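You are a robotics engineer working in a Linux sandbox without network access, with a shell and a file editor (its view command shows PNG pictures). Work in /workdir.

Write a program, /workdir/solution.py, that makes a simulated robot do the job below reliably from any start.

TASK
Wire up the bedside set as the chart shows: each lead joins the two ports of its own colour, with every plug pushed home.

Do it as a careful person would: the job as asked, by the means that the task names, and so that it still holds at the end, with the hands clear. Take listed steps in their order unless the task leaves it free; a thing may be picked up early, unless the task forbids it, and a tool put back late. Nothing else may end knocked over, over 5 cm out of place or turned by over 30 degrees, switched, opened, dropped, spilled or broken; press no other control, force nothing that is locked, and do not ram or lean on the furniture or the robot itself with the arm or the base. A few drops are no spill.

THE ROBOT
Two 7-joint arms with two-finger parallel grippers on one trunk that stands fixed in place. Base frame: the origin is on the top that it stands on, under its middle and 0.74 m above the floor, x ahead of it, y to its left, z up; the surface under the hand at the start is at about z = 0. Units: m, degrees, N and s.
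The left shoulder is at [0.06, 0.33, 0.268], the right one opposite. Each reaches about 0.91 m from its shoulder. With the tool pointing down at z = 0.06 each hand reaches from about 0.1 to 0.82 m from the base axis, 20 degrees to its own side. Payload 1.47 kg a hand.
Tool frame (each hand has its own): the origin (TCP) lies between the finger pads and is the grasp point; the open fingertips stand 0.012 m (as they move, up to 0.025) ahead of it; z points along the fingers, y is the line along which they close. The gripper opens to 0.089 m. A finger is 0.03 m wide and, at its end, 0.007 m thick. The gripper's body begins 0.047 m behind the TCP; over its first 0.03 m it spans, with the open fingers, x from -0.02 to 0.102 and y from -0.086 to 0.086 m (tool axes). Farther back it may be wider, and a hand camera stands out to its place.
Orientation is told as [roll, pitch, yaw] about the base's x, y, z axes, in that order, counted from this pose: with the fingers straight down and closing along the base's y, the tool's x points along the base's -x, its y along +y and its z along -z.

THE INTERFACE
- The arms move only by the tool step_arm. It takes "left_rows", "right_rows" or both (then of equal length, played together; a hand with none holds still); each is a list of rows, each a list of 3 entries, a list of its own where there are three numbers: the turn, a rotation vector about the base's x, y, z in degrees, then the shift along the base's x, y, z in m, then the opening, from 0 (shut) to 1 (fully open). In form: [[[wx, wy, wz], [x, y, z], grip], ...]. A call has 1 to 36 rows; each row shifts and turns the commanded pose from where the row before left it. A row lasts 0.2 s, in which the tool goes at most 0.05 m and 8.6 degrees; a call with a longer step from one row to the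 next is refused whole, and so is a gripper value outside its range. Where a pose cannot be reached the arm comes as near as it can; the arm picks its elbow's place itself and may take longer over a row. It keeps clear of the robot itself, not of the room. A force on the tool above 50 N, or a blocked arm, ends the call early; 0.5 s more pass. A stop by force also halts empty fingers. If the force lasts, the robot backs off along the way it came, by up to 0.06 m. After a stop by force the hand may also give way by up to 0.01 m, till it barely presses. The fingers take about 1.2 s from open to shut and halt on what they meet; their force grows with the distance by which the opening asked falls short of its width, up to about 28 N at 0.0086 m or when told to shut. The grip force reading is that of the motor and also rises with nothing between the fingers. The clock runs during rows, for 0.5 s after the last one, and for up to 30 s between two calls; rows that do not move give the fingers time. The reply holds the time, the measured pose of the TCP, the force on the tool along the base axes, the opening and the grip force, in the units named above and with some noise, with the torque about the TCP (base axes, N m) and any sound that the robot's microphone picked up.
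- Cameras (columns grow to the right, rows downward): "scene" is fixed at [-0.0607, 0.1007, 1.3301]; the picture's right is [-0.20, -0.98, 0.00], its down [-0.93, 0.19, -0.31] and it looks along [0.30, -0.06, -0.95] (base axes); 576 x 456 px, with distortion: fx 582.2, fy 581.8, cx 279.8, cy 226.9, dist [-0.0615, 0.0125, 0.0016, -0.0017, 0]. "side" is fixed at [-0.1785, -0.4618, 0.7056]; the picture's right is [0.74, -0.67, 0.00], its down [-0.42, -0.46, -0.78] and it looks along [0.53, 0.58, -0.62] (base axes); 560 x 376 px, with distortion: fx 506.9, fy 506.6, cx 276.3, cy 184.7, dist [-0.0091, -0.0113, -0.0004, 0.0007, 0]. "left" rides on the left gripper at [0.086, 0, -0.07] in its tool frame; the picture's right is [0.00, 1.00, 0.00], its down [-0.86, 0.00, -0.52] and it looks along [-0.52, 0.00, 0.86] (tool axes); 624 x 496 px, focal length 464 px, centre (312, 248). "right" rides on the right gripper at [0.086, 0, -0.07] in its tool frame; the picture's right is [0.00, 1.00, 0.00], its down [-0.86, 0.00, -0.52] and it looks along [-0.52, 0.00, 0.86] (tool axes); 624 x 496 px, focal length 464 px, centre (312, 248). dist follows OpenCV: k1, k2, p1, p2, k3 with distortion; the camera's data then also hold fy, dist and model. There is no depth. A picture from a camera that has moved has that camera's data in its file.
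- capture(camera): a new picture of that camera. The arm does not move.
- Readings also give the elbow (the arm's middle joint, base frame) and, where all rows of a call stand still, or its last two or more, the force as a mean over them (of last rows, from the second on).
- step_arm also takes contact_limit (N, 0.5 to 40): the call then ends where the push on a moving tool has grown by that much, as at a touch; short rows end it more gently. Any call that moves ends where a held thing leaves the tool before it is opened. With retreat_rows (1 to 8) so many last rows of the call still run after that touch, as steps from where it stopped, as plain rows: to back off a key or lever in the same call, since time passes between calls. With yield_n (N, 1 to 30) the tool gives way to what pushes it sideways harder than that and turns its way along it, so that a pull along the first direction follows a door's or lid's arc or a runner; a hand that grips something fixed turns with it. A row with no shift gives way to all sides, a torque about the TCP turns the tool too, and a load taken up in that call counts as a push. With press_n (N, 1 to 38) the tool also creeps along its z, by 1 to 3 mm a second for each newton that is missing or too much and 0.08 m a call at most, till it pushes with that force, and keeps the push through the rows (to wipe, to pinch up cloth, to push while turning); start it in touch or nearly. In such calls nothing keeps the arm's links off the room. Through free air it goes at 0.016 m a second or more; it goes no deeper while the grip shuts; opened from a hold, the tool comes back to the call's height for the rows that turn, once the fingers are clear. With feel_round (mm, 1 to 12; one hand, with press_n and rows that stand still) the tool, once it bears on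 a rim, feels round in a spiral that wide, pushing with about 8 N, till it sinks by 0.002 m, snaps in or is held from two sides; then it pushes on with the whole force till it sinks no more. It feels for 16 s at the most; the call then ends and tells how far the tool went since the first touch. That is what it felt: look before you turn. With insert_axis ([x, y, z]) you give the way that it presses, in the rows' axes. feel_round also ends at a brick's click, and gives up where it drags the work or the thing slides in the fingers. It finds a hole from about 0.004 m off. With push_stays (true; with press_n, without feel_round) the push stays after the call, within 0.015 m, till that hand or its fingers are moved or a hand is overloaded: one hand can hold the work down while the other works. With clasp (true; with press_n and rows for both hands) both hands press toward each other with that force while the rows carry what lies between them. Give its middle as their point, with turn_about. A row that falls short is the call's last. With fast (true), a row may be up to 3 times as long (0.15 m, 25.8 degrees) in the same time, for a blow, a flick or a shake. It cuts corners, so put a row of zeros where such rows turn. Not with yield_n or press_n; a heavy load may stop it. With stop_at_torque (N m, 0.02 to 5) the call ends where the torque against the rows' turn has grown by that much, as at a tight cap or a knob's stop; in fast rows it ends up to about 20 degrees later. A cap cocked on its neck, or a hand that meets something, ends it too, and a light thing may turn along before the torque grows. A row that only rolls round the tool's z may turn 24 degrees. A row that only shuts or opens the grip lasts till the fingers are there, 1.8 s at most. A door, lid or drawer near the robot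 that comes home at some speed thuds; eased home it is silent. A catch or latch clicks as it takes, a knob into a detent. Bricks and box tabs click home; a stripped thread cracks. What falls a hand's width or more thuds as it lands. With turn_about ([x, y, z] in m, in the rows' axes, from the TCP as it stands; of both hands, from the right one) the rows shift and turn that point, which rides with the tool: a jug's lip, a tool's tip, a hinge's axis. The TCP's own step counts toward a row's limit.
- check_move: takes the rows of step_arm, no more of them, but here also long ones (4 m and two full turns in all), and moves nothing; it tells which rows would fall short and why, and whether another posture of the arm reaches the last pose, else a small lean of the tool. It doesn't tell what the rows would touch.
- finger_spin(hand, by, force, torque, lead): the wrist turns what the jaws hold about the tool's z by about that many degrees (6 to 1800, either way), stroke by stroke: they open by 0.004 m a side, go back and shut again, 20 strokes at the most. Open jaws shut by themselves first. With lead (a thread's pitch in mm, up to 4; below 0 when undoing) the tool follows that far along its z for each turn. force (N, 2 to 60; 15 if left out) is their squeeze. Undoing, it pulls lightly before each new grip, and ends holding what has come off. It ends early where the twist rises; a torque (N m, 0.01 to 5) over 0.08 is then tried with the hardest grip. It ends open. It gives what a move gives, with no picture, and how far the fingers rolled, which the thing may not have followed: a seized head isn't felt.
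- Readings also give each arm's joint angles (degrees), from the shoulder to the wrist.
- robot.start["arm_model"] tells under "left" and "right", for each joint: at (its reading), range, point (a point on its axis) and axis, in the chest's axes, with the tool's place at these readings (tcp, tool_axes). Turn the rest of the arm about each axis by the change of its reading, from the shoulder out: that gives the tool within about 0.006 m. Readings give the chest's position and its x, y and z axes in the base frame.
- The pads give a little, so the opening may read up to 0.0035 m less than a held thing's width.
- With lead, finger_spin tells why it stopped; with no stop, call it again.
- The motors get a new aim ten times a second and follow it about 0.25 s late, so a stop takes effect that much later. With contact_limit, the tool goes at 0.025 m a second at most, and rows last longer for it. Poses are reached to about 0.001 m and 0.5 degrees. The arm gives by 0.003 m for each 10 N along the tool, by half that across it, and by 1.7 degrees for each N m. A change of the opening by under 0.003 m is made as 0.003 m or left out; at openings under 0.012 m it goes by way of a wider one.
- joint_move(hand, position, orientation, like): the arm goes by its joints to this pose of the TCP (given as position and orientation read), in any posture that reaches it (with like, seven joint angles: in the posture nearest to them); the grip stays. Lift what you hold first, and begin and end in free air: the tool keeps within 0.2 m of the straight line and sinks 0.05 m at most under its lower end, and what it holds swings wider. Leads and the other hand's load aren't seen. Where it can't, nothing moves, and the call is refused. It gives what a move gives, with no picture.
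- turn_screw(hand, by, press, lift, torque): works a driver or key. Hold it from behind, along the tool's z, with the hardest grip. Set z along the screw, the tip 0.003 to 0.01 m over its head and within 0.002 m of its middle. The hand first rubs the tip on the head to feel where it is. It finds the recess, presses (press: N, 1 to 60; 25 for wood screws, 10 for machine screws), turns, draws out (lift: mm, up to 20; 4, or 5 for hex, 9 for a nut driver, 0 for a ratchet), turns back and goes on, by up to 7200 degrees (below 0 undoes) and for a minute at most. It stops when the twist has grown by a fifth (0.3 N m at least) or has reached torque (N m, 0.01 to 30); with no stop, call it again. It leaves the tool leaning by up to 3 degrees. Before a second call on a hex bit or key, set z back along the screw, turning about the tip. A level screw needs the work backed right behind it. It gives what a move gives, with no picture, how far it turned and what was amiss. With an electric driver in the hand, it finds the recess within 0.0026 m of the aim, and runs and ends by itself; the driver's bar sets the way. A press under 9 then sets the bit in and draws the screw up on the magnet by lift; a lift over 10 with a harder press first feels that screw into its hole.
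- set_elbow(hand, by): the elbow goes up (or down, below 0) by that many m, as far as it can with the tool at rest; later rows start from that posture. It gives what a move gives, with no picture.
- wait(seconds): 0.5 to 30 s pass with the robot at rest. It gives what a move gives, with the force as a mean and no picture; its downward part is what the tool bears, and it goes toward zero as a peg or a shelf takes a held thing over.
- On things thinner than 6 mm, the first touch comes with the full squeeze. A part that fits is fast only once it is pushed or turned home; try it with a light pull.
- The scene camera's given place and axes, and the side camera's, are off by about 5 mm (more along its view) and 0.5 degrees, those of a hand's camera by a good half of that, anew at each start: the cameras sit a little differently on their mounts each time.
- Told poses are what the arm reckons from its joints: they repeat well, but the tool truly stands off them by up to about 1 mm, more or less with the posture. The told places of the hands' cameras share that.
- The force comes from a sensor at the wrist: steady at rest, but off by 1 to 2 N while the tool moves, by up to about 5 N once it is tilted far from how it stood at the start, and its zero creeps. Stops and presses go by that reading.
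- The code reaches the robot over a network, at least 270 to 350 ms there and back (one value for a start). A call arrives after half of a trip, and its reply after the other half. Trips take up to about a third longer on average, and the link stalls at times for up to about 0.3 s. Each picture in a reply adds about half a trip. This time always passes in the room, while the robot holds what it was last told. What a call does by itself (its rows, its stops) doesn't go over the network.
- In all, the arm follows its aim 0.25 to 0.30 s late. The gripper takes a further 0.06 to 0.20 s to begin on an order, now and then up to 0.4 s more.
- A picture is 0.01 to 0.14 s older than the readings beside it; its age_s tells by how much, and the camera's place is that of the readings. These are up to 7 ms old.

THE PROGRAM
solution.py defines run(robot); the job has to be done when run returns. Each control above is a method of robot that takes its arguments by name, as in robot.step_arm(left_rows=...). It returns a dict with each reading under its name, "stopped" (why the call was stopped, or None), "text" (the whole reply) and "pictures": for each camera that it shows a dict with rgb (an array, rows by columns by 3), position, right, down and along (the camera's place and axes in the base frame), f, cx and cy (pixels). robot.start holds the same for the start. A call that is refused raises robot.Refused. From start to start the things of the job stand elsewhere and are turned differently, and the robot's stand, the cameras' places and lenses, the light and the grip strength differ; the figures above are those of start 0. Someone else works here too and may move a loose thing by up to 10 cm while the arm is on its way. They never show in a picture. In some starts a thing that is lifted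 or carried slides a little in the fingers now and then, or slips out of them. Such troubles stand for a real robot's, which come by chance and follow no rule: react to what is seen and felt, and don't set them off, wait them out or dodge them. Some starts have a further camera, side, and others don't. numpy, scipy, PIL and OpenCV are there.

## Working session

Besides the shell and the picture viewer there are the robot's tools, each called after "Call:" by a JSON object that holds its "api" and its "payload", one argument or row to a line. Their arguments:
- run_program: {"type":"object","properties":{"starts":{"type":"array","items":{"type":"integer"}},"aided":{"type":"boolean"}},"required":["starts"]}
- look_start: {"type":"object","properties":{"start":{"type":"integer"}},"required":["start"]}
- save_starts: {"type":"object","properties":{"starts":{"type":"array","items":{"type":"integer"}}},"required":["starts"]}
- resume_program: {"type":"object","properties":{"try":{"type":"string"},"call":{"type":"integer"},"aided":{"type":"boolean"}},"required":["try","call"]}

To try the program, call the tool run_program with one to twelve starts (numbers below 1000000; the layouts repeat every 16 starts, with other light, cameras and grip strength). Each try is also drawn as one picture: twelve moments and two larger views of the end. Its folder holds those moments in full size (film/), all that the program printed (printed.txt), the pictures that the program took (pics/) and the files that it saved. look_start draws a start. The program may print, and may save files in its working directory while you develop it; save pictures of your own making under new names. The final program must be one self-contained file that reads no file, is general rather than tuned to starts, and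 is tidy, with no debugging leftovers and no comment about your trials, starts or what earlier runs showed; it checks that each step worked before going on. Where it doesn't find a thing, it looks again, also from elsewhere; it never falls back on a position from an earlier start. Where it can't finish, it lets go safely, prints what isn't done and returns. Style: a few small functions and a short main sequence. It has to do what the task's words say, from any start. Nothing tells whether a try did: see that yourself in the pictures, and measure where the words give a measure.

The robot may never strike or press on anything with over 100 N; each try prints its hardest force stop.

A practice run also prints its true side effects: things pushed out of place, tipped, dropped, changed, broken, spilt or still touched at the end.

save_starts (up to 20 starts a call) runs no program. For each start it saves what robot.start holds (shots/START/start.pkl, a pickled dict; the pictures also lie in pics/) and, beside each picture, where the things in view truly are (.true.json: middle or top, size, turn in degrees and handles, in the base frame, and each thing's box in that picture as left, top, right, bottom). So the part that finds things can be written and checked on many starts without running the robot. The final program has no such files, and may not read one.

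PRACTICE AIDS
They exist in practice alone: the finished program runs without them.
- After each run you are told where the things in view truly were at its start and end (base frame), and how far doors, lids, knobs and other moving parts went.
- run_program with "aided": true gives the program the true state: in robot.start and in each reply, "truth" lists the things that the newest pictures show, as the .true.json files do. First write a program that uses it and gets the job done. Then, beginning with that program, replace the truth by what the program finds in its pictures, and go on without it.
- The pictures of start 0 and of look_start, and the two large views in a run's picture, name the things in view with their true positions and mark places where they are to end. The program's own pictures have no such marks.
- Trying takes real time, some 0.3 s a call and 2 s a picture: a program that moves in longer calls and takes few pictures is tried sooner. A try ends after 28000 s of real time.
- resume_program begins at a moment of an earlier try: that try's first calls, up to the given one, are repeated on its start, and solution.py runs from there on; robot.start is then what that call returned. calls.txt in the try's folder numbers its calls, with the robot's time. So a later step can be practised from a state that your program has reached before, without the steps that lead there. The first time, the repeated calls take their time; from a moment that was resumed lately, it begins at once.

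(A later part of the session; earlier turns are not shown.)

View /workdir/runs/002_start0/film.png

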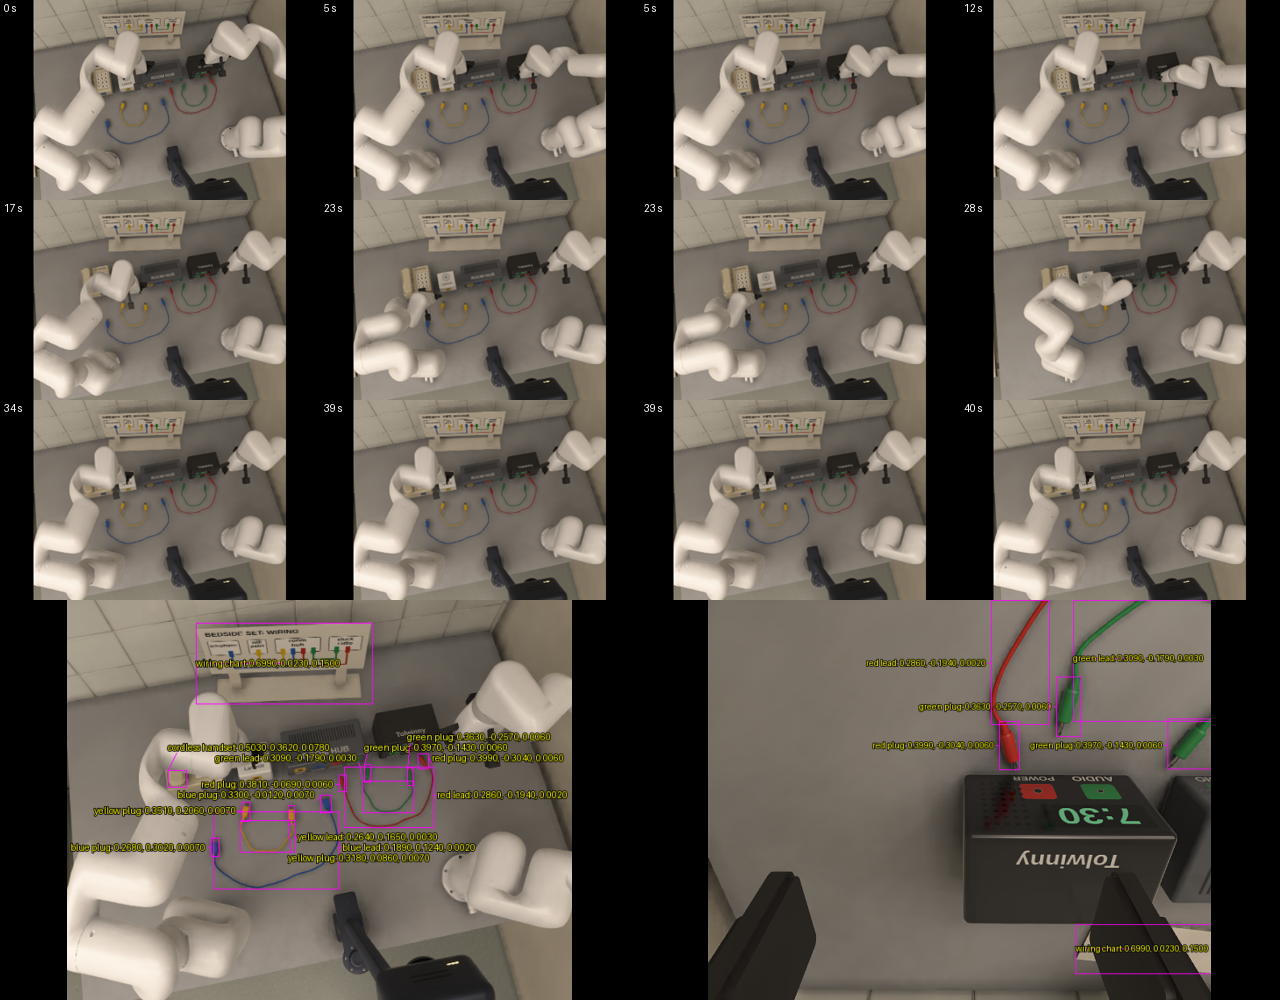

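```bash
cd /workdir; cat > mont.py <<'EOF'
import sys, cv2, numpy as np, os
def montage(files,out,cols=2,scale=1.0,flip=True,gain=1.0):
    ims=[]
    for f in files:
        im=cv2.imread(f) if isinstance(f,str) else f
        if isinstance(f,str) and flip and ('left' in f or 'right' in f): im=im[::-1,::-1].copy()
        im=np.clip(im*gain,0,255).astype(np.uint8)
        im=cv2.resize(im,(int(624*scale),int(496*scale)),interpolation=cv2.INTER_CUBIC if scale>1 else cv2.INTER_AREA)
        if isinstance(f,str): cv2.putText(im,os.path.basename(f)[:-4],(5,20),0,0.6,(255,255,0),1)
        ims.append(im)
    while len(ims)%cols: ims.append(np.zeros_like(ims[0]))
    cv2.imwrite(out,np.vstack([np.hstack(ims[i:i+cols]) for i in range(0,len(ims),cols)]))
if __name__=='__main__':
    montage(sys.argv[4:],sys.argv[1],int(sys.argv[2]),float(sys.argv[3]))
EOF
P=runs/002_start0/pics; python3 mont.py v/a.png 2 1.2 $P/003_right.png $P/006_right.png $P/010_right.png $P/013_right.png;  python3 mont.py v/b.png 3 1 $P/0{17,20,22,25,27,30}_left.png
```

```text
(no output)
```

View /workdir/v/a.png

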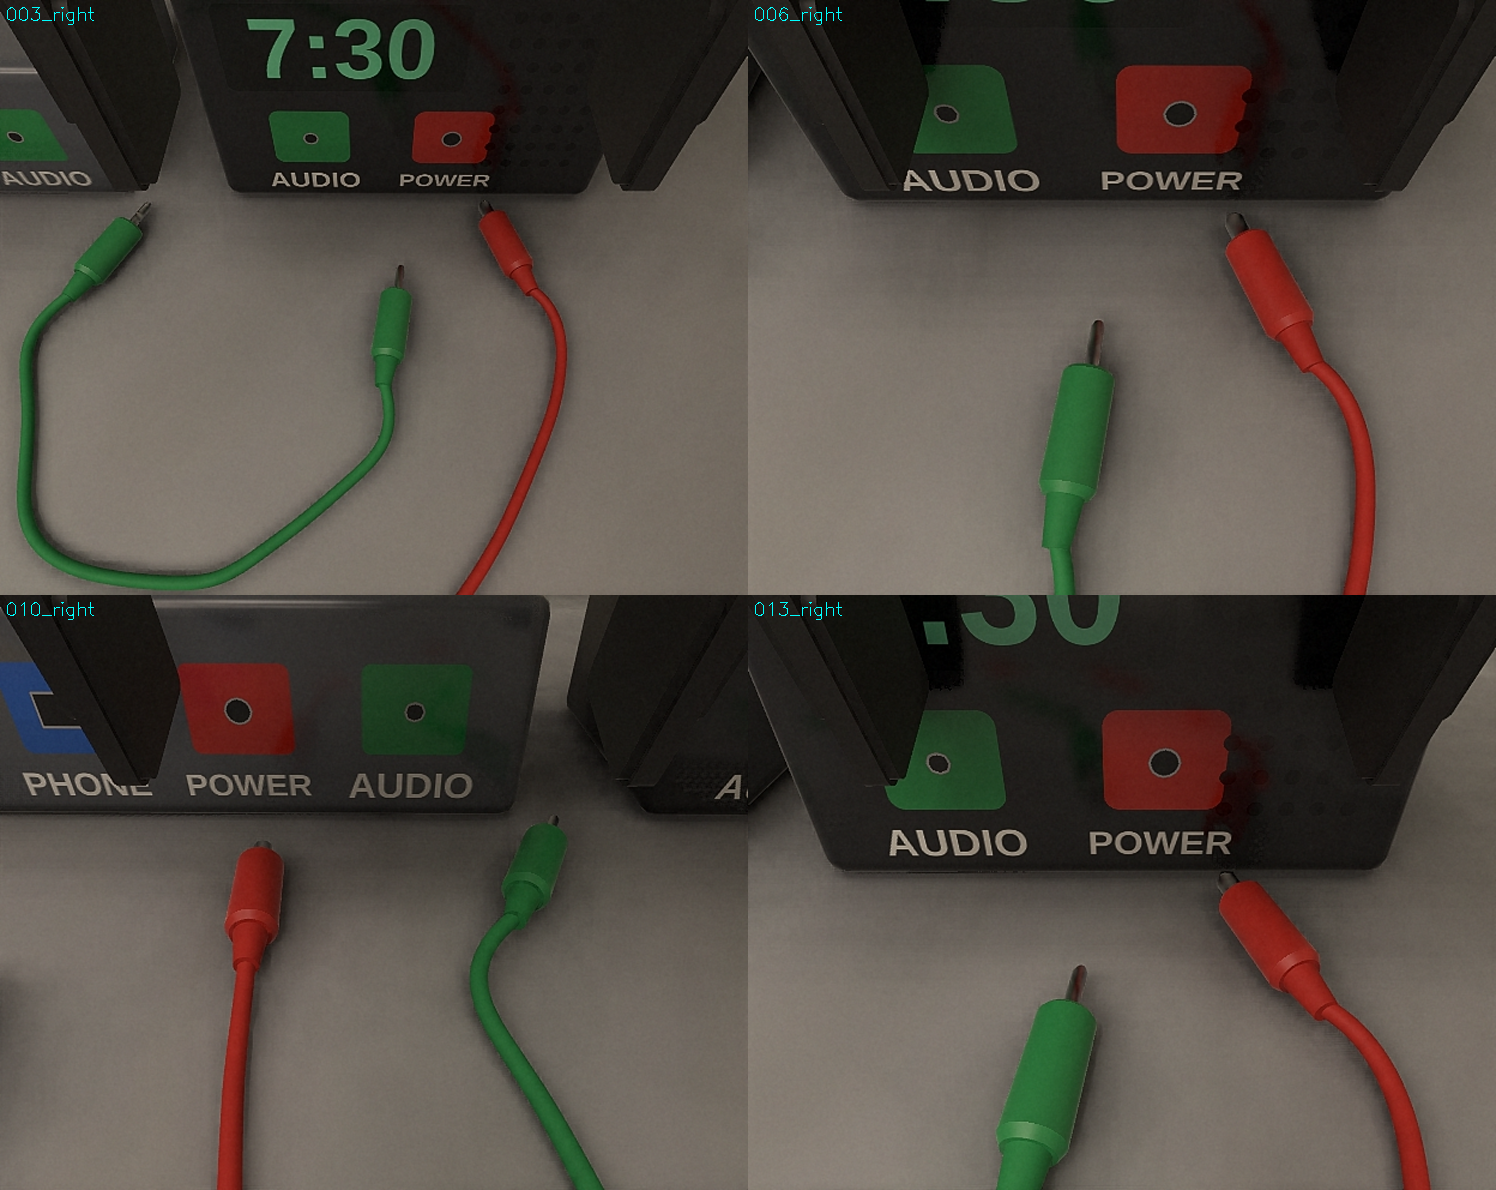

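View /workdir/v/b.png

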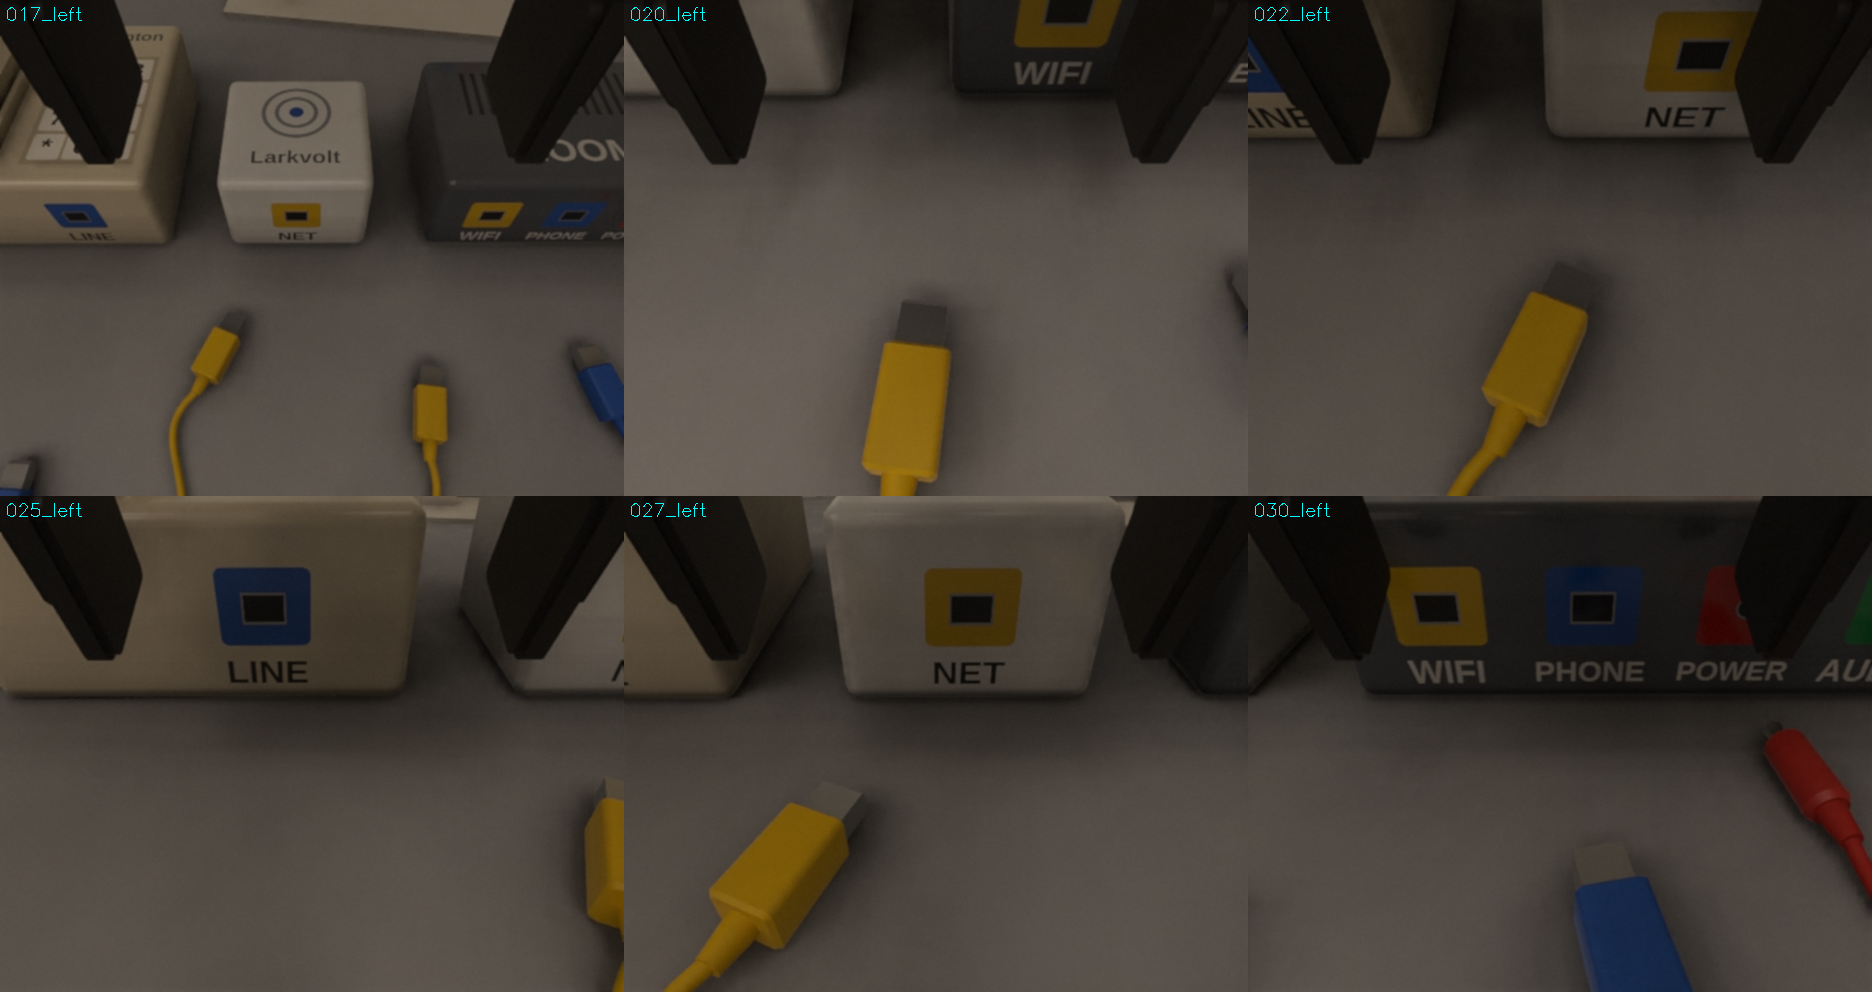

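View /workdir/runs/002_start0/pics/014_side.png

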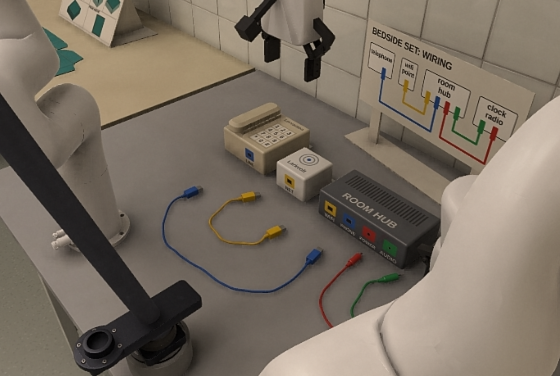

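```bash
cd /workdir; cat > dev.py <<'EOF'
import numpy as np, cv2, json, glob, os
def load(f):
    f=f[:-4] if f.endswith('.png') else f
    c=json.load(open(f+'.json'))
    c={k:(np.array(v) if isinstance(v,list) else v) for k,v in c.items()}
    c['rgb']=cv2.imread(f+'.png')[:,:,::-1].copy()
    return c
def ray(c,u,v):
    d=c['along']+c['right']*(u-c['cx'])/c['f']+c['down']*(v-c['cy'])/c['f']
    return d/np.linalg.norm(d)
def onplane(c,u,v,ax,val):
    d=ray(c,u,v); return c['position']+d*(val-c['position'][ax])/d[ax]
def proj(c,P):
    q=np.asarray(P)-c['position']; z=q@c['along']
    return np.stack([c['cx']+c['f']*(q@c['right'])/z, c['cy']+c['f']*(q@c['down'])/z],-1)
def tri(rays):
    A=np.zeros((3,3)); b=np.zeros(3)
    for o,d in rays:
        M=np.eye(3)-np.outer(d,d); A+=M; b+=M@o
    p=np.linalg.solve(A,b)
    return p,[round(1000*float(np.linalg.norm(np.cross(p-o,d))),2) for o,d in rays]
EOF
cat > t1.py <<'EOF'
from dev import *
P='runs/002_start0/pics/'
def U(n,x,y,ox,oy,s):
    c=load(P+n); u=623-((x-ox+.5)/s-.5); v=495-((y-oy+.5)/s-.5); return c['position'],ray(c,u,v)
print('clock power',tri([U('003_right',452,139,0,0,1.2),U('006_right',1181,114,748,0,1.2),U('013_right',1165,763,748,595,1.2)]))
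print('clock audio',tri([U('003_right',311,139,0,0,1.2),U('006_right',946,114,748,0,1.2),U('013_right',938,763,748,595,1.2)]))
print('hub audio',tri([U('003_right',15,136,0,0,1.2),U('010_right',414,711,0,595,1.2)]))
print('net',tri([U('017_left',296,216,0,0,1),U('022_left',1703,55,1248,0,1),U('027_left',972,609,624,496,1)]))
print('line',tri([U('017_left',76,216,0,0,1),U('025_left',263,608,0,496,1)]))
print('wifi',tri([U('017_left',492,216,0,0,1),U('030_left',1437,608,1248,496,1)]))
print('phone',tri([U('017_left',573,216,0,0,1),U('030_left',1593,608,1248,496,1)]))
# rectify faces
def rect(n,x,y0,y1,out):
    c=load(P+n); ys=np.arange(y0,y1,-0.0001); zs=np.arange(0.06,-0.002,-0.0001)
    Y,Z=np.meshgrid(ys,zs); uv=proj(c,np.stack([np.full_like(Y,x),Y,Z],-1)).astype(np.float32)
    return cv2.remap(c['rgb'][:,:,::-1],uv[...,0],uv[...,1],cv2.INTER_CUBIC)
EOF
python3 t1.py
```

```text
clock power (array([ 0.42739411, -0.28127461,  0.03723697]), [0.14, 0.14, 0.0])
clock audio (array([ 0.42693826, -0.22710664,  0.03756092]), [0.1, 0.05, 0.15])
hub audio (array([ 0.42964543, -0.11161284,  0.03613238]), [0.22, 0.22])
net (array([0.42761314, 0.16053798, 0.03579001]), [0.2, 0.23, 0.2])
line (array([0.42763479, 0.29585668, 0.03536272]), [0.2, 0.2])
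wifi (array([0.42733928, 0.04024761, 0.03590884]), [0.28, 0.28])
phone (array([ 0.42764298, -0.00968509,  0.03573125]), [0.22, 0.22])
```

```bash
cd /workdir; cat > t2.py <<'EOF'
from dev import *
P='runs/002_start0/pics/'
def top(n,ctr,yaw,z,L=0.04,W=0.015):
    c=load(P+n); a=np.radians(yaw+90); ex=np.array([np.cos(a),np.sin(a),0]); ey=np.array([-np.sin(a),np.cos(a),0])
    s=np.arange(-L,L,0.00006); t=np.arange(W,-W,-0.00006)
    S,T=np.meshgrid(s,t); Q=np.array([ctr[0],ctr[1],z])+S[...,None]*ex+T[...,None]*ey
    uv=proj(c,Q).astype(np.float32)
    im=cv2.remap(c['rgb'][:,:,::-1],uv[...,0],uv[...,1],cv2.INTER_CUBIC)
    im=np.clip(im*1.6,0,255).astype(np.uint8)
    for k in range(-35,40,5):
        x=int((k/1000+L)/0.00006); cv2.line(im,(x,0),(x,25),(255,255,255),1); cv2.putText(im,str(k),(x-10,40),0,0.5,(255,255,255),1)
    for k in range(-10,15,5):
        y=int((W-k/1000)/0.00006); cv2.line(im,(0,y),(25,y),(255,255,255),1)
    return im
cv2.imwrite('v/a.png',np.vstack([top('022_left',(0.351,0.206),-113,0.014,W=0.012),top('006_right',(0.363,-0.257),-99,0.0062,W=0.01),top('006_right',(0.399,-0.304),-72,0.0062,W=0.01)]))
EOF
python3 t2.py
```

```text
(no output)
```

View /workdir/v/a.png

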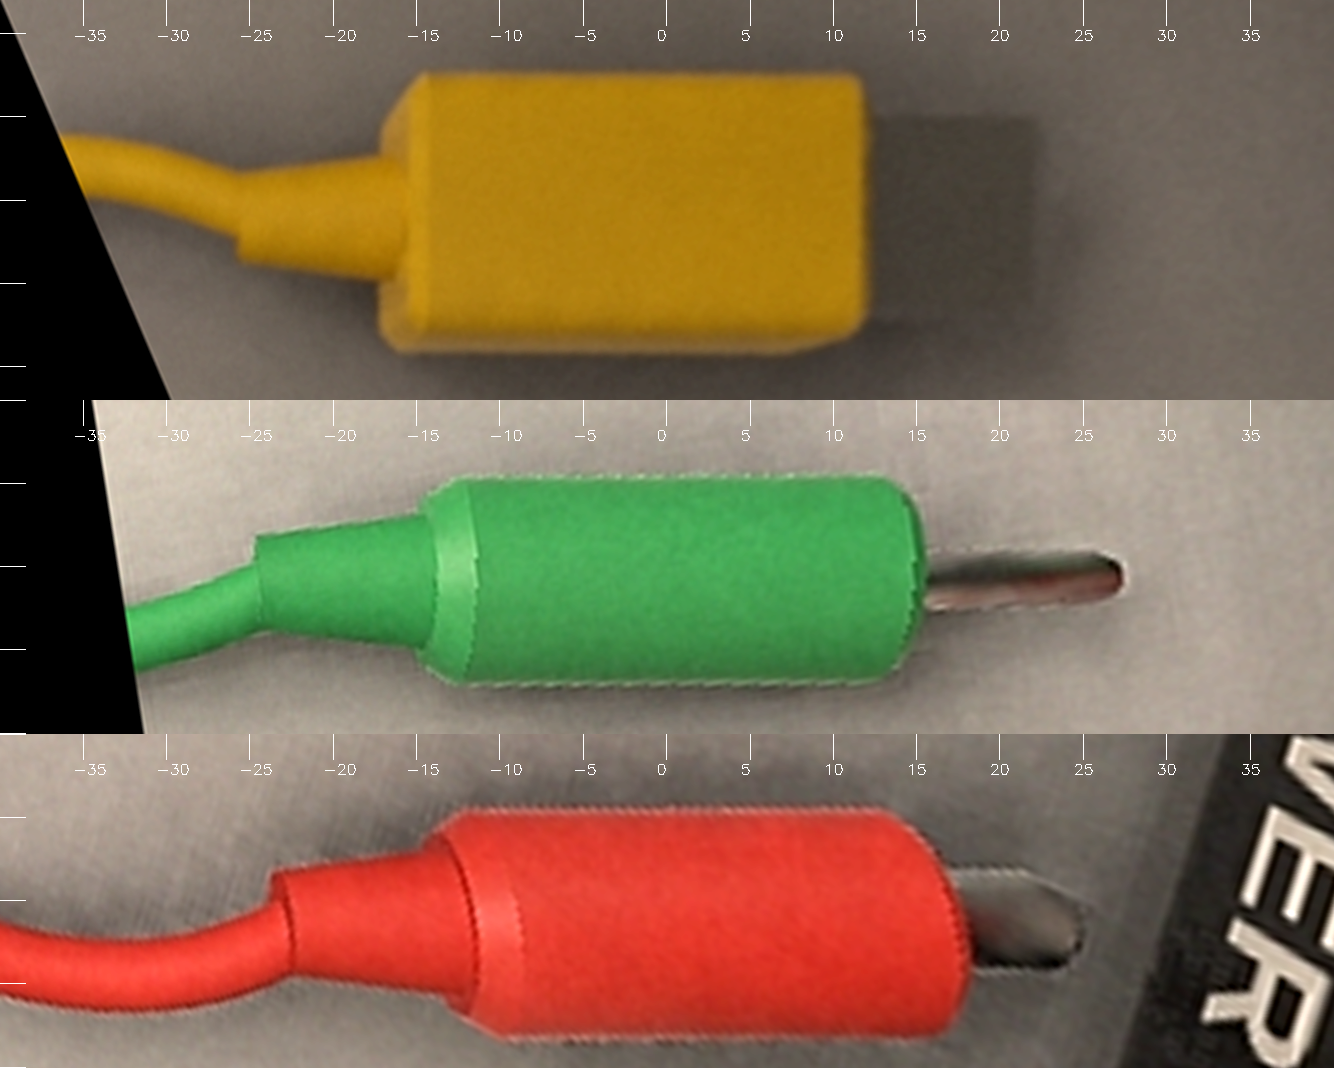

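```bash
cd /workdir; cat > exp_lib.py <<'EOF'
import numpy as np, pickle, time
from scipy.spatial.transform import Rotation as Rot
np.set_printoptions(precision=4,suppress=True,linewidth=200)
R0=np.diag([-1.,1,-1])
def rot(rpy): return Rot.from_euler('xyz',rpy,degrees=True).as_matrix()@R0
class Arm:
    def __init__(s,robot,name):
        s.r=robot; s.n=name; s.last=robot.start; s.g=1.0; s.cp=s.p; s.cR=s.R
    @property
    def p(s): return np.array(s.last[s.n+'_position'])
    @property
    def R(s): return rot(s.last[s.n+'_orientation'])
    def show(s,tag=''):
        l=s.last; n=s.n
        extra=[x for x in l['text'].split('\n') if not x.startswith(('left','right','chest','t:'))]
        print(f"t={l['t']} {n} {tag} cmd",s.cp,'at',s.p,l[n+'_orientation'],'F',l[n+'_ft_force'],'T',l[n+'_wrist_torque'],'w',l[n+'_grip_width'],l[n+'_grasp_force'],extra)
    def step(s,rows,tag='',**k):
        s.last=s.r.step_arm(**{s.n+'_rows':rows},**k)
        for w,d,g in rows:
            s.cp=s.cp+d; s.cR=Rot.from_rotvec(w,degrees=True).as_matrix()@s.cR
        if s.last['stopped'] or 'press_n' in k or 'yield_n' in k: s.cp=s.p; s.cR=s.R
        s.show(tag); return s.last
    def go(s,p,R=None,g=None,v=0.04,tag='',**k):
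        if g is not None: s.g=g
        if R is None: R=s.cR
        d=np.array(p)-s.cp; w=Rot.from_matrix(R@s.cR.T).as_rotvec(degrees=True)
        n=int(max(1,np.ceil(np.linalg.norm(d)/v),np.ceil(np.linalg.norm(w)/8)))
        return s.step([[list(w/n),list(d/n),s.g]]*n,tag,**k)
    def grip(s,g,n=1):
        s.g=g; return s.step([[[0,0,0],[0,0,0],g]]*n,'grip')
    def still(s,n,tag='',**k): return s.step([[[0,0,0],[0,0,0],s.g]]*n,tag,**k)
    def look(s,c=None):
        r=s.r.capture(camera=c or s.n); s.truth=r.get('truth'); 
        if s.truth:
            T=s.truth['things'] if isinstance(s.truth,dict) else s.truth
            print('   truth',[(t['name'],t['centre'],t['yaw'],t['tilt']) for t in T if 'plug' in t['name']])
        return r
EOF
cat exp_lib.py > solution.py; cat >> solution.py <<'EOF'
def one(A,ctr,yaw,front,nose,zax,port):
    h=yaw+90; e=np.array([np.cos(np.radians(h)),np.sin(np.radians(h)),0])
    back=0.018
    g=np.array([ctr[0],ctr[1],0])+e*(front-back)
    A.go(g+[0,0,0.10],rot([0,0,h]),0.035/0.089); A.look()
    A.go(g+[0,0,0.04]); A.look()
    A.go(g+[0,0,0.015],contact_limit=3,v=0.004,tag='touch table'); z=A.p[2]
    A.go(A.cp+[0,0,0.003]); A.look()
    A.grip(0,1); A.still(2); A.look()
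    drop=A.p[2]-zax
    A.go(A.cp+[0,0,0.04]); A.look()
    tgt=np.array([port[0]-nose-back-0.008,port[1],port[2]+drop])
    A.go(tgt-[0.02,0,0],rot([0,0,0])); A.look()
    A.go(tgt); A.still(3); A.look(); A.look('side')
    for i in range(14):
        r=A.go(A.cp+[0.002,0,0],tag='push')
        if r[A.n+'_ft_force'][0]<-25: break
    A.look(); A.look('side')
    A.go(A.cp-[0.004,0,0]); A.still(3)
    A.grip(0.03/0.089); A.look()
    A.go(A.cp+[-0.01,0,0.04]); A.look()
    A.go(A.cp+[-0.03,0,0.06]); A.look()
def run(robot):
    print(robot.start['truth'])
    L=Arm(robot,'left'); R=Arm(robot,'right')
    one(L,(0.318,0.086),-97,0.0125,0.013,0.007,(0.43,0.04,0.036))
    L.go([0.35,0.25,0.2])
    one(R,(0.363,-0.257),-99,0.012,0.014,0.0063,(0.43,-0.225,0.036))
EOF
```

```text
(no output)
```

Call:
{"api": "run_program", "payload": {
  "starts": [0],
  "aided": true
}}

```text
start 0: the program ran to its end; ended at 90 s after 85 calls; force stops 0; side effects: none; picture: runs/003_start0/film.png
truly, at the start (base frame, m): blue lead middle [0.189, 0.124, 0.002]; blue plug middle [0.268, 0.302, 0.007], turned -93.0 degrees; blue plug middle [0.33, -0.012, 0.007], turned -79.0 degrees; yellow lead middle [0.264, 0.165, 0.003]; yellow plug middle [0.351, 0.206, 0.007], turned -113.0 degrees; yellow plug middle [0.318, 0.086, 0.007], turned -97.0 degrees; green lead middle [0.309, -0.179, 0.003]; green plug middle [0.397, -0.143, 0.006], turned -115.0 degrees; green plug middle [0.363, -0.257, 0.006], turned -99.0 degrees; red lead middle [0.286, -0.194, 0.002]; red plug middle [0.381, -0.069, 0.006], turned -86.0 degrees; red plug middle [0.399, -0.304, 0.006], turned -72.0 degrees; cordless handset middle [0.503, 0.362, 0.078], turned -90.0 degrees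; wiring chart middle [0.699, 0.023, 0.15], turned -99.0 degrees
truly, at the end (base frame, m): blue lead middle [0.189, 0.124, 0.002]; blue plug middle [0.268, 0.302, 0.007], turned -93.0 degrees; blue plug middle [0.33, -0.012, 0.007], turned -79.0 degrees; yellow lead middle [0.32, 0.105, 0.014]; yellow plug middle [0.355, 0.204, 0.007], turned -69.0 degrees; yellow plug middle [0.416, 0.04, 0.036], turned -90.0 degrees; green lead middle [0.331, -0.172, 0.015]; green plug middle [0.397, -0.142, 0.006], turned -121.0 degrees; green plug middle [0.412, -0.225, 0.035], turned -89.0 degrees; red lead middle [0.286, -0.194, 0.002]; red plug middle [0.381, -0.069, 0.006], turned -86.0 degrees; red plug middle [0.399, -0.304, 0.006], turned -72.0 degrees; cordless handset middle [0.503, 0.362, 0.078], turned -90.0 degrees; wiring chart middle [0.699, 0.023, 0.15], turned -99.0 degrees
 -89.0, 92), ('red plug', [0.381, -0.069, 0.006], -86.0, 90), ('red plug', [0.399, -0.304, 0.006], -72.0, 90)]
   truth [('blue plug', [0.268, 0.302, 0.007], -93.0, 90), ('blue plug', [0.33, -0.012, 0.007], -79.0, 90), ('yellow plug', [0.355, 0.204, 0.007], -69.0, 90), ('yellow plug', [0.416, 0.04, 0.036], -90.0, 90), ('green plug', [0.397, -0.142, 0.006], -121.0, 90), ('green plug', [0.412, -0.225, 0.035], -89.0, 92), ('red plug', [0.381, -0.069, 0.006], -86.0, 90), ('red plug', [0.399, -0.304, 0.006], -72.0, 90)]
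t=82.2 right  cmd [ 0.414  -0.225   0.0574] at [ 0.4076 -0.2242  0.0554] [-0.3, 1.0, 0.4] F [-10.0, 1.7, -0.6] T [0.1, 0.3, 0.06] w 0.0124 27.8 []
t=83.7 right  cmd [ 0.414  -0.225   0.0574] at [ 0.4076 -0.2242  0.0554] [-0.3, 1.0, 0.4] F [-10.3, 1.8, -0.2] T [0.07, 0.27, 0.06] w 0.0124 27.9 []
t=85.6 right grip cmd [ 0.414  -0.225   0.0574] at [ 0.4076 -0.2242  0.0554] [-0.3, 1.1, 0.4] F [-0.2, -0.2, -0.2] T [0.03, -0.01, -0.01] w 0.0299 0.0 []
   truth [('blue plug', [0.268, 0.302, 0.007], -93.0, 90), ('blue plug', [0.33, -0.012, 0.007], -79.0, 90), ('yellow plug', [0.355, 0.204, 0.007], -69.0, 90), ('yellow plug', [0.416, 0.04, 0.036], -90.0, 90), ('green plug', [0.397, -0.142, 0.006], -121.0, 90), ('green plug', [0.412, -0.225, 0.035], -89.0, 91), ('red plug', [0.381, -0.069, 0.006], -86.0, 90), ('red plug', [0.399, -0.304, 0.006], -72.0, 90)]
t=87.5 right  cmd [ 0.404  -0.225   0.0974] at [ 0.4028 -0.226   0.0969] [0.1, -0.2, 0.4] F [-0.2, 0.0, -0.5] T [0.01, -0.01, -0.01] w 0.0299 0.2 []
   truth [('blue plug', [0.268, 0.302, 0.007], -93.0, 90), ('blue plug', [0.33, -0.012, 0.007], -79.0, 90), ('yellow plug', [0.355, 0.204, 0.007], -69.0, 90), ('yellow plug', [0.416, 0.04, 0.036], -90.0, 90), ('green plug', [0.397, -0.142, 0.006], -121.0, 90), ('green plug', [0.412, -0.225, 0.035], -89.0, 91), ('red plug', [0.381, -0.069, 0.006], -86.0, 90), ('red plug', [0.399, -0.304, 0.006], -72.0, 90)]
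t=89.3 right  cmd [ 0.374  -0.225   0.1574] at [ 0.3726 -0.2257  0.1571] [0.0, -0.2, 0.0] F [-0.2, -0.1, -0.4] T [0.01, -0.01, -0.02] w 0.0299 0.0 []
   truth [('blue plug', [0.268, 0.302, 0.007], -93.0, 90), ('blue plug', [0.33, -0.012, 0.007], -79.0, 90), ('yellow plug', [0.355, 0.204, 0.007], -69.0, 90), ('yellow plug', [0.416, 0.04, 0.036], -90.0, 90), ('green plug', [0.397, -0.142, 0.006], -121.0, 90), ('green plug', [0.412, -0.225, 0.035], -89.0, 91), ('red plug', [0.381, -0.069, 0.006], -86.0, 90), ('red plug', [0.399, -0.304, 0.006], -72.0, 90)]
```

```bash
cd /workdir; tail -n +2 runs/003_start0/printed.txt | grep -v truth | cut -c1-330; grep truth runs/003_start0/printed.txt | python3 -c "
import sys
prev=None
for l in sys.stdin:
    T=eval(l.split('truth')[1]); print([t for t in T if prev is None or t not in prev] if prev else ''); prev=T
"; ls runs/003_start0/pics/*.png | xargs -n1 basename | tr '\n' ' '
```

```text
t=2.2 left  cmd [0.3125 0.0867 0.1   ] at [0.3128 0.0869 0.0998] [-0.1, -0.1, -7.1] F [-0.4, 0.0, 0.0] T [0.0, -0.06, 0.0] w 0.0347 0.1 []
t=4.0 left  cmd [0.3125 0.0867 0.04  ] at [0.313  0.0866 0.0395] [0.0, 0.1, -7.0] F [-0.1, -0.4, -0.2] T [0.04, -0.02, 0.01] w 0.0347 0.1 []
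t=6.5 left touch table cmd [0.3129 0.0868 0.0247] at [0.3129 0.0868 0.0247] [0.0, 0.0, -7.0] F [-0.3, -0.3, 0.4] T [0.07, -0.05, 0.0] w 0.0347 0.0 ["stopped in row 6 (left hand): the force on the tool changed by as much as was asked; the commanded pose now lies on the row's line, as far along as the tool got"]
t=7.6 left  cmd [0.3129 0.0868 0.0277] at [0.3129 0.0865 0.0279] [-0.1, 0.0, -7.0] F [0.0, -0.6, -0.4] T [0.09, 0.01, 0.0] w 0.0347 0.0 []
t=9.8 left grip cmd [0.3129 0.0868 0.0277] at [0.3129 0.0865 0.0277] [0.0, 0.0, -7.0] F [0.0, -0.5, -0.4] T [0.07, 0.0, 0.0] w 0.0161 28.2 []
t=11.1 left  cmd [0.3129 0.0868 0.0277] at [0.3129 0.0865 0.0277] [0.0, 0.0, -7.0] F [0.0, -0.5, -0.4] T [0.08, 0.0, 0.0] w 0.0161 28.1 []
t=12.7 left  cmd [0.3129 0.0868 0.0677] at [0.313  0.0868 0.0677] [-0.1, 0.0, -7.0] F [-0.2, -0.1, -0.1] T [0.01, -0.05, 0.0] w 0.0161 28.2 []
t=14.6 left  cmd [0.371  0.04   0.0567] at [0.3714 0.0395 0.0561] [0.0, 0.3, 0.1] F [-0.3, -0.3, -0.6] T [0.04, -0.04, 0.0] w 0.0161 28.0 []
t=16.1 left  cmd [0.391  0.04   0.0567] at [0.3911 0.04   0.0563] [0.0, 0.2, 0.0] F [-0.3, -0.1, -0.1] T [0.01, -0.05, 0.0] w 0.0161 27.3 []
t=17.6 left  cmd [0.391  0.04   0.0567] at [0.3908 0.0401 0.0563] [0.0, 0.2, 0.0] F [-0.3, 0.0, -0.2] T [0.0, -0.05, 0.0] w 0.0161 28.3 []
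t=19.7 left push cmd [0.393  0.04   0.0567] at [0.3932 0.0394 0.0564] [0.0, 0.2, 0.1] F [-0.4, -0.1, -0.6] T [0.02, -0.06, 0.0] w 0.0161 28.6 []
t=20.8 left push cmd [0.395  0.04   0.0567] at [0.3953 0.04   0.0569] [0.0, 0.2, 0.1] F [-0.3, -0.3, -0.4] T [0.05, -0.05, 0.0] w 0.0161 27.6 []
t=21.9 left push cmd [0.397  0.04   0.0567] at [0.3971 0.0398 0.0567] [0.0, 0.2, 0.1] F [-0.1, -0.1, -0.5] T [0.01, -0.02, 0.0] w 0.0161 27.4 []
t=23.1 left push cmd [0.399  0.04   0.0567] at [0.399  0.0402 0.0568] [0.0, 0.2, 0.0] F [-0.9, -0.2, -0.1] T [0.02, -0.05, 0.0] w 0.0161 27.9 []
t=24.1 left push cmd [0.401  0.04   0.0567] at [0.4    0.0402 0.0568] [0.1, 0.3, 0.0] F [-3.2, 0.3, 0.9] T [0.04, -0.04, 0.01] w 0.0161 27.9 []
t=25.2 left push cmd [0.403  0.04   0.0567] at [0.4009 0.0402 0.0567] [0.1, 0.4, -0.1] F [-4.8, -0.1, 1.6] T [0.03, -0.04, 0.0] w 0.0161 27.6 []
t=26.4 left push cmd [0.405  0.04   0.0567] at [0.4036 0.0402 0.0569] [0.1, 0.3, -0.1] F [-3.6, 0.1, 1.4] T [0.01, -0.01, 0.01] w 0.0161 27.2 []
t=27.5 left push cmd [0.407  0.04   0.0567] at [0.4042 0.0403 0.0568] [0.1, 0.4, -0.1] F [-6.0, 0.4, 2.1] T [-0.02, 0.05, 0.01] w 0.0161 27.9 []
t=28.6 left push cmd [0.409  0.04   0.0567] at [0.4049 0.0401 0.0568] [0.2, 0.6, -0.1] F [-9.6, 1.8, 4.1] T [0.04, 0.05, 0.05] w 0.0161 28.0 []
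t=29.6 left push cmd [0.411  0.04   0.0567] at [0.4054 0.0403 0.057 ] [0.3, 0.7, -0.1] F [-12.0, 2.6, 5.2] T [0.06, 0.08, 0.08] w 0.0161 28.0 []
t=30.7 left push cmd [0.413  0.04   0.0567] at [0.4059 0.0403 0.057 ] [0.3, 0.8, -0.1] F [-14.3, 3.2, 6.3] T [0.07, 0.07, 0.1] w 0.0161 27.8 []
t=31.8 left push cmd [0.415  0.04   0.0567] at [0.4106 0.0403 0.0568] [0.2, 0.6, -0.1] F [-10.1, 1.4, 4.0] T [0.01, 0.05, 0.04] w 0.0161 27.8 ['heard: snap']
t=33.0 left push cmd [0.417  0.04   0.0567] at [0.4106 0.0403 0.0568] [0.3, 0.7, -0.1] F [-13.0, 2.5, 5.9] T [0.03, 0.04, 0.06] w 0.0161 27.5 []
t=34.0 left push cmd [0.419  0.04   0.0567] at [0.4108 0.0403 0.0568] [0.3, 0.9, -0.2] F [-16.9, 2.2, 7.6] T [0.04, 0.08, 0.08] w 0.0161 28.5 []
t=36.1 left  cmd [0.415  0.04   0.0567] at [0.4107 0.0403 0.0567] [0.2, 0.6, -0.1] F [-9.0, 1.0, 3.4] T [0.03, 0.05, 0.04] w 0.0161 28.0 []
t=37.6 left  cmd [0.415  0.04   0.0567] at [0.4107 0.0403 0.0567] [0.2, 0.6, -0.1] F [-9.0, 1.0, 3.5] T [0.02, 0.03, 0.04] w 0.0161 27.7 []
t=39.6 left grip cmd [0.415  0.04   0.0567] at [0.4106 0.0403 0.0567] [0.2, 0.5, -0.1] F [-0.2, 0.1, -0.2] T [-0.02, -0.04, 0.01] w 0.0299 0.0 []
t=41.4 left  cmd [0.405  0.04   0.0967] at [0.4051 0.0404 0.0962] [0.0, 0.0, -0.1] F [0.2, -0.1, -0.1] T [0.02, 0.02, 0.01] w 0.0299 0.0 []
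t=43.2 left  cmd [0.375  0.04   0.1567] at [0.375  0.04   0.1569] [0.0, -0.1, -0.1] F [-0.1, 0.1, -0.5] T [0.0, -0.02, 0.01] w 0.0299 0.2 []
t=45.9 left  cmd [0.35 0.25 0.2 ] at [0.349  0.2503 0.1996] [0.0, 0.0, -0.1] F [-0.1, -0.1, -0.2] T [0.02, -0.02, 0.01] w 0.0299 0.0 []
t=48.0 right  cmd [ 0.3571 -0.2561  0.1   ] at [ 0.3568 -0.256   0.0999] [0.1, 0.0, -9.1] F [0.1, 0.0, -0.2] T [0.0, 0.03, 0.0] w 0.0347 0.2 []
t=49.8 right  cmd [ 0.3571 -0.2561  0.04  ] at [ 0.3573 -0.2561  0.0405] [0.0, 0.0, -9.1] F [0.0, 0.2, -0.3] T [-0.04, 0.01, -0.01] w 0.0347 0.0 []
t=52.4 right touch table cmd [ 0.3577 -0.2556  0.0247] at [ 0.3577 -0.2556  0.0247] [0.1, -0.1, -9.1] F [-0.5, -0.3, 1.4] T [0.05, 0.03, 0.01] w 0.0347 0.1 ["stopped in row 6 (right hand): the force on the tool changed by as much as was asked; the commanded pose now lies on the row's line, as far along as the tool got"]
t=53.5 right  cmd [ 0.3577 -0.2556  0.0277] at [ 0.3573 -0.2566  0.0276] [0.1, -0.1, -9.2] F [-0.4, 0.1, 0.1] T [-0.03, -0.06, -0.02] w 0.0347 0.0 []
t=55.7 right grip cmd [ 0.3577 -0.2556  0.0277] at [ 0.3573 -0.2565  0.0277] [0.1, -0.1, -9.1] F [-0.2, 0.0, -0.3] T [0.01, -0.04, 0.0] w 0.0124 27.8 []
t=57.0 right  cmd [ 0.3577 -0.2556  0.0277] at [ 0.3573 -0.2565  0.0277] [0.1, -0.1, -9.1] F [-0.1, 0.0, -0.3] T [0.0, -0.03, 0.0] w 0.0124 27.3 []
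t=58.6 right  cmd [ 0.3577 -0.2556  0.0677] at [ 0.3566 -0.2558  0.0674] [0.1, -0.2, -9.1] F [-0.1, 0.2, -0.3] T [0.0, -0.01, -0.01] w 0.0124 27.3 []
t=60.6 right  cmd [ 0.37   -0.225   0.0574] at [ 0.3694 -0.2262  0.0575] [-0.2, 0.1, -0.2] F [0.0, 0.0, -0.4] T [-0.01, 0.01, 0.0] w 0.0124 27.8 []
t=62.2 right  cmd [ 0.39   -0.225   0.0574] at [ 0.3894 -0.2257  0.0571] [-0.3, 0.2, -0.2] F [0.2, -0.3, -0.4] T [0.02, 0.02, -0.01] w 0.0124 27.5 []
t=63.7 right  cmd [ 0.39   -0.225   0.0574] at [ 0.3894 -0.2255  0.0573] [-0.2, 0.2, -0.2] F [0.0, 0.0, -0.5] T [0.0, 0.0, -0.02] w 0.0124 28.1 []
t=65.7 right push cmd [ 0.392  -0.225   0.0574] at [ 0.3918 -0.226   0.0573] [-0.2, 0.2, -0.2] F [-0.1, 0.0, -0.3] T [-0.01, -0.01, -0.01] w 0.0124 28.1 []
t=66.9 right push cmd [ 0.394  -0.225   0.0574] at [ 0.3937 -0.2254  0.0571] [-0.2, 0.2, -0.2] F [-0.1, -0.1, -0.2] T [0.01, -0.01, -0.01] w 0.0124 27.8 []
t=68.0 right push cmd [ 0.396  -0.225   0.0574] at [ 0.3956 -0.2257  0.0569] [-0.2, 0.2, -0.2] F [0.0, 0.0, -0.4] T [0.0, 0.01, 0.0] w 0.0124 28.1 []
t=69.0 right push cmd [ 0.398  -0.225   0.0574] at [ 0.3976 -0.2252  0.0569] [-0.2, 0.2, -0.2] F [-0.2, -0.1, -0.3] T [0.01, -0.02, 0.0] w 0.0124 27.8 []
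t=70.2 right push cmd [ 0.4    -0.225   0.0574] at [ 0.3979 -0.2249  0.0568] [-0.2, 0.3, 0.0] F [-4.0, 0.9, 1.6] T [0.04, 0.03, 0.02] w 0.0124 27.7 []
t=71.3 right push cmd [ 0.402  -0.225   0.0574] at [ 0.3982 -0.2245  0.0565] [-0.2, 0.4, 0.0] F [-6.9, 1.1, 3.7] T [0.02, 0.05, 0.01] w 0.0124 27.5 []
t=72.4 right push cmd [ 0.404  -0.225   0.0574] at [ 0.3983 -0.2246  0.0565] [-0.3, 0.6, 0.2] F [-10.7, 0.7, 4.1] T [0.01, 0.12, -0.01] w 0.0124 28.1 []
t=73.5 right push cmd [ 0.406  -0.225   0.0574] at [ 0.3986 -0.2246  0.056 ] [-0.4, 0.8, 0.3] F [-15.4, 1.4, 6.3] T [0.02, 0.14, 0.02] w 0.0124 28.0 []
t=74.6 right push cmd [ 0.408  -0.225   0.0574] at [ 0.3986 -0.2244  0.0552] [-0.5, 1.1, 0.2] F [-19.7, -0.5, 7.6] T [0.02, 0.2, -0.02] w 0.0124 27.7 []
t=75.7 right push cmd [ 0.41   -0.225   0.0574] at [ 0.3992 -0.2245  0.0547] [-0.5, 1.3, 0.4] F [-22.5, 0.5, 6.6] T [0.05, 0.24, 0.01] w 0.0124 28.3 []
t=76.8 right push cmd [ 0.412  -0.225   0.0574] at [ 0.4058 -0.2245  0.0555] [-0.3, 0.8, 0.3] F [-9.6, 1.8, -0.3] T [0.04, 0.21, 0.04] w 0.0124 28.0 []
t=77.9 right push cmd [ 0.414  -0.225   0.0574] at [ 0.4063 -0.2245  0.0555] [-0.4, 1.0, 0.4] F [-14.6, 1.7, 4.1] T [0.05, 0.22, 0.05] w 0.0124 27.6 []
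t=79.0 right push cmd [ 0.416  -0.225   0.0574] at [ 0.407  -0.2245  0.0555] [-0.5, 1.1, 0.3] F [-17.6, 0.4, 5.7] T [0.02, 0.26, 0.01] w 0.0124 28.3 []
t=80.1 right push cmd [ 0.418  -0.225   0.0574] at [ 0.4077 -0.2241  0.0555] [-0.5, 1.3, 0.4] F [-20.4, 0.4, 7.1] T [0.03, 0.26, 0.01] w 0.0124 27.6 []
t=82.2 right  cmd [ 0.414  -0.225   0.0574] at [ 0.4076 -0.2242  0.0554] [-0.3, 1.0, 0.4] F [-10.0, 1.7, -0.6] T [0.1, 0.3, 0.06] w 0.0124 27.8 []
t=83.7 right  cmd [ 0.414  -0.225   0.0574] at [ 0.4076 -0.2242  0.0554] [-0.3, 1.0, 0.4] F [-10.3, 1.8, -0.2] T [0.07, 0.27, 0.06] w 0.0124 27.9 []
t=85.6 right grip cmd [ 0.414  -0.225   0.0574] at [ 0.4076 -0.2242  0.0554] [-0.3, 1.1, 0.4] F [-0.2, -0.2, -0.2] T [0.03, -0.01, -0.01] w 0.0299 0.0 []
t=87.5 right  cmd [ 0.404  -0.225   0.0974] at [ 0.4028 -0.226   0.0969] [0.1, -0.2, 0.4] F [-0.2, 0.0, -0.5] T [0.01, -0.01, -0.01] w 0.0299 0.2 []
t=89.3 right  cmd [ 0.374  -0.225   0.1574] at [ 0.3726 -0.2257  0.1571] [0.0, -0.2, 0.0] F [-0.2, -0.1, -0.4] T [0.01, -0.01, -0.02] w 0.0299 0.0 []

[]
[]
[]
[('yellow plug', [0.319, 0.086, 0.047], -97.0, 90)]
[('yellow plug', [0.354, 0.204, 0.007], -77.0, 90), ('yellow plug', [0.376, 0.04, 0.035], -90.0, 90)]
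[('yellow plug', [0.355, 0.204, 0.007], -73.0, 90), ('yellow plug', [0.396, 0.04, 0.036], -90.0, 90)]
[]
[('yellow plug', [0.355, 0.204, 0.007], -69.0, 90), ('yellow plug', [0.416, 0.04, 0.036], -90.0, 89)]
[]
[('yellow plug', [0.416, 0.04, 0.036], -90.0, 90)]
[]
[]
[]
[]
[]
[('green plug', [0.362, -0.258, 0.006], -99.0, 90)]
[('green plug', [0.397, -0.142, 0.006], -114.0, 90), ('green plug', [0.362, -0.258, 0.046], -99.0, 90)]
[('green plug', [0.397, -0.142, 0.006], -119.0, 90), ('green plug', [0.374, -0.227, 0.036], -90.0, 90)]
[('green plug', [0.397, -0.142, 0.006], -120.0, 90), ('green plug', [0.395, -0.226, 0.036], -90.0, 90)]
[]
[('green plug', [0.397, -0.142, 0.006], -121.0, 90), ('green plug', [0.412, -0.225, 0.035], -89.0, 92)]
[]
[('green plug', [0.412, -0.225, 0.035], -89.0, 91)]
[]
[]
000_left.png 000_right.png 000_scene.png 000_side.png 002_left.png 004_left.png 008_left.png 011_left.png 014_left.png 016_left.png 019_left.png 021_side.png 039_left.png 040_side.png 045_left.png 047_left.png 049_left.png 053_right.png 055_right.png 059_right.png 062_right.png 065_right.png 067_right.png 071_right.png 072_side.png 090_right.png 091_side.png 096_right.png 098_right.png 100_right.png 
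```

```bash
cd /workdir; P=runs/003_start0/pics; python3 mont.py v/a.png 3 1 $P/{002,008,014,019,039,047}_left.png;  python3 mont.py v/b.png 3 1 $P/{059,065,071,090,096,100}_right.png
```

```text
(no output)
```

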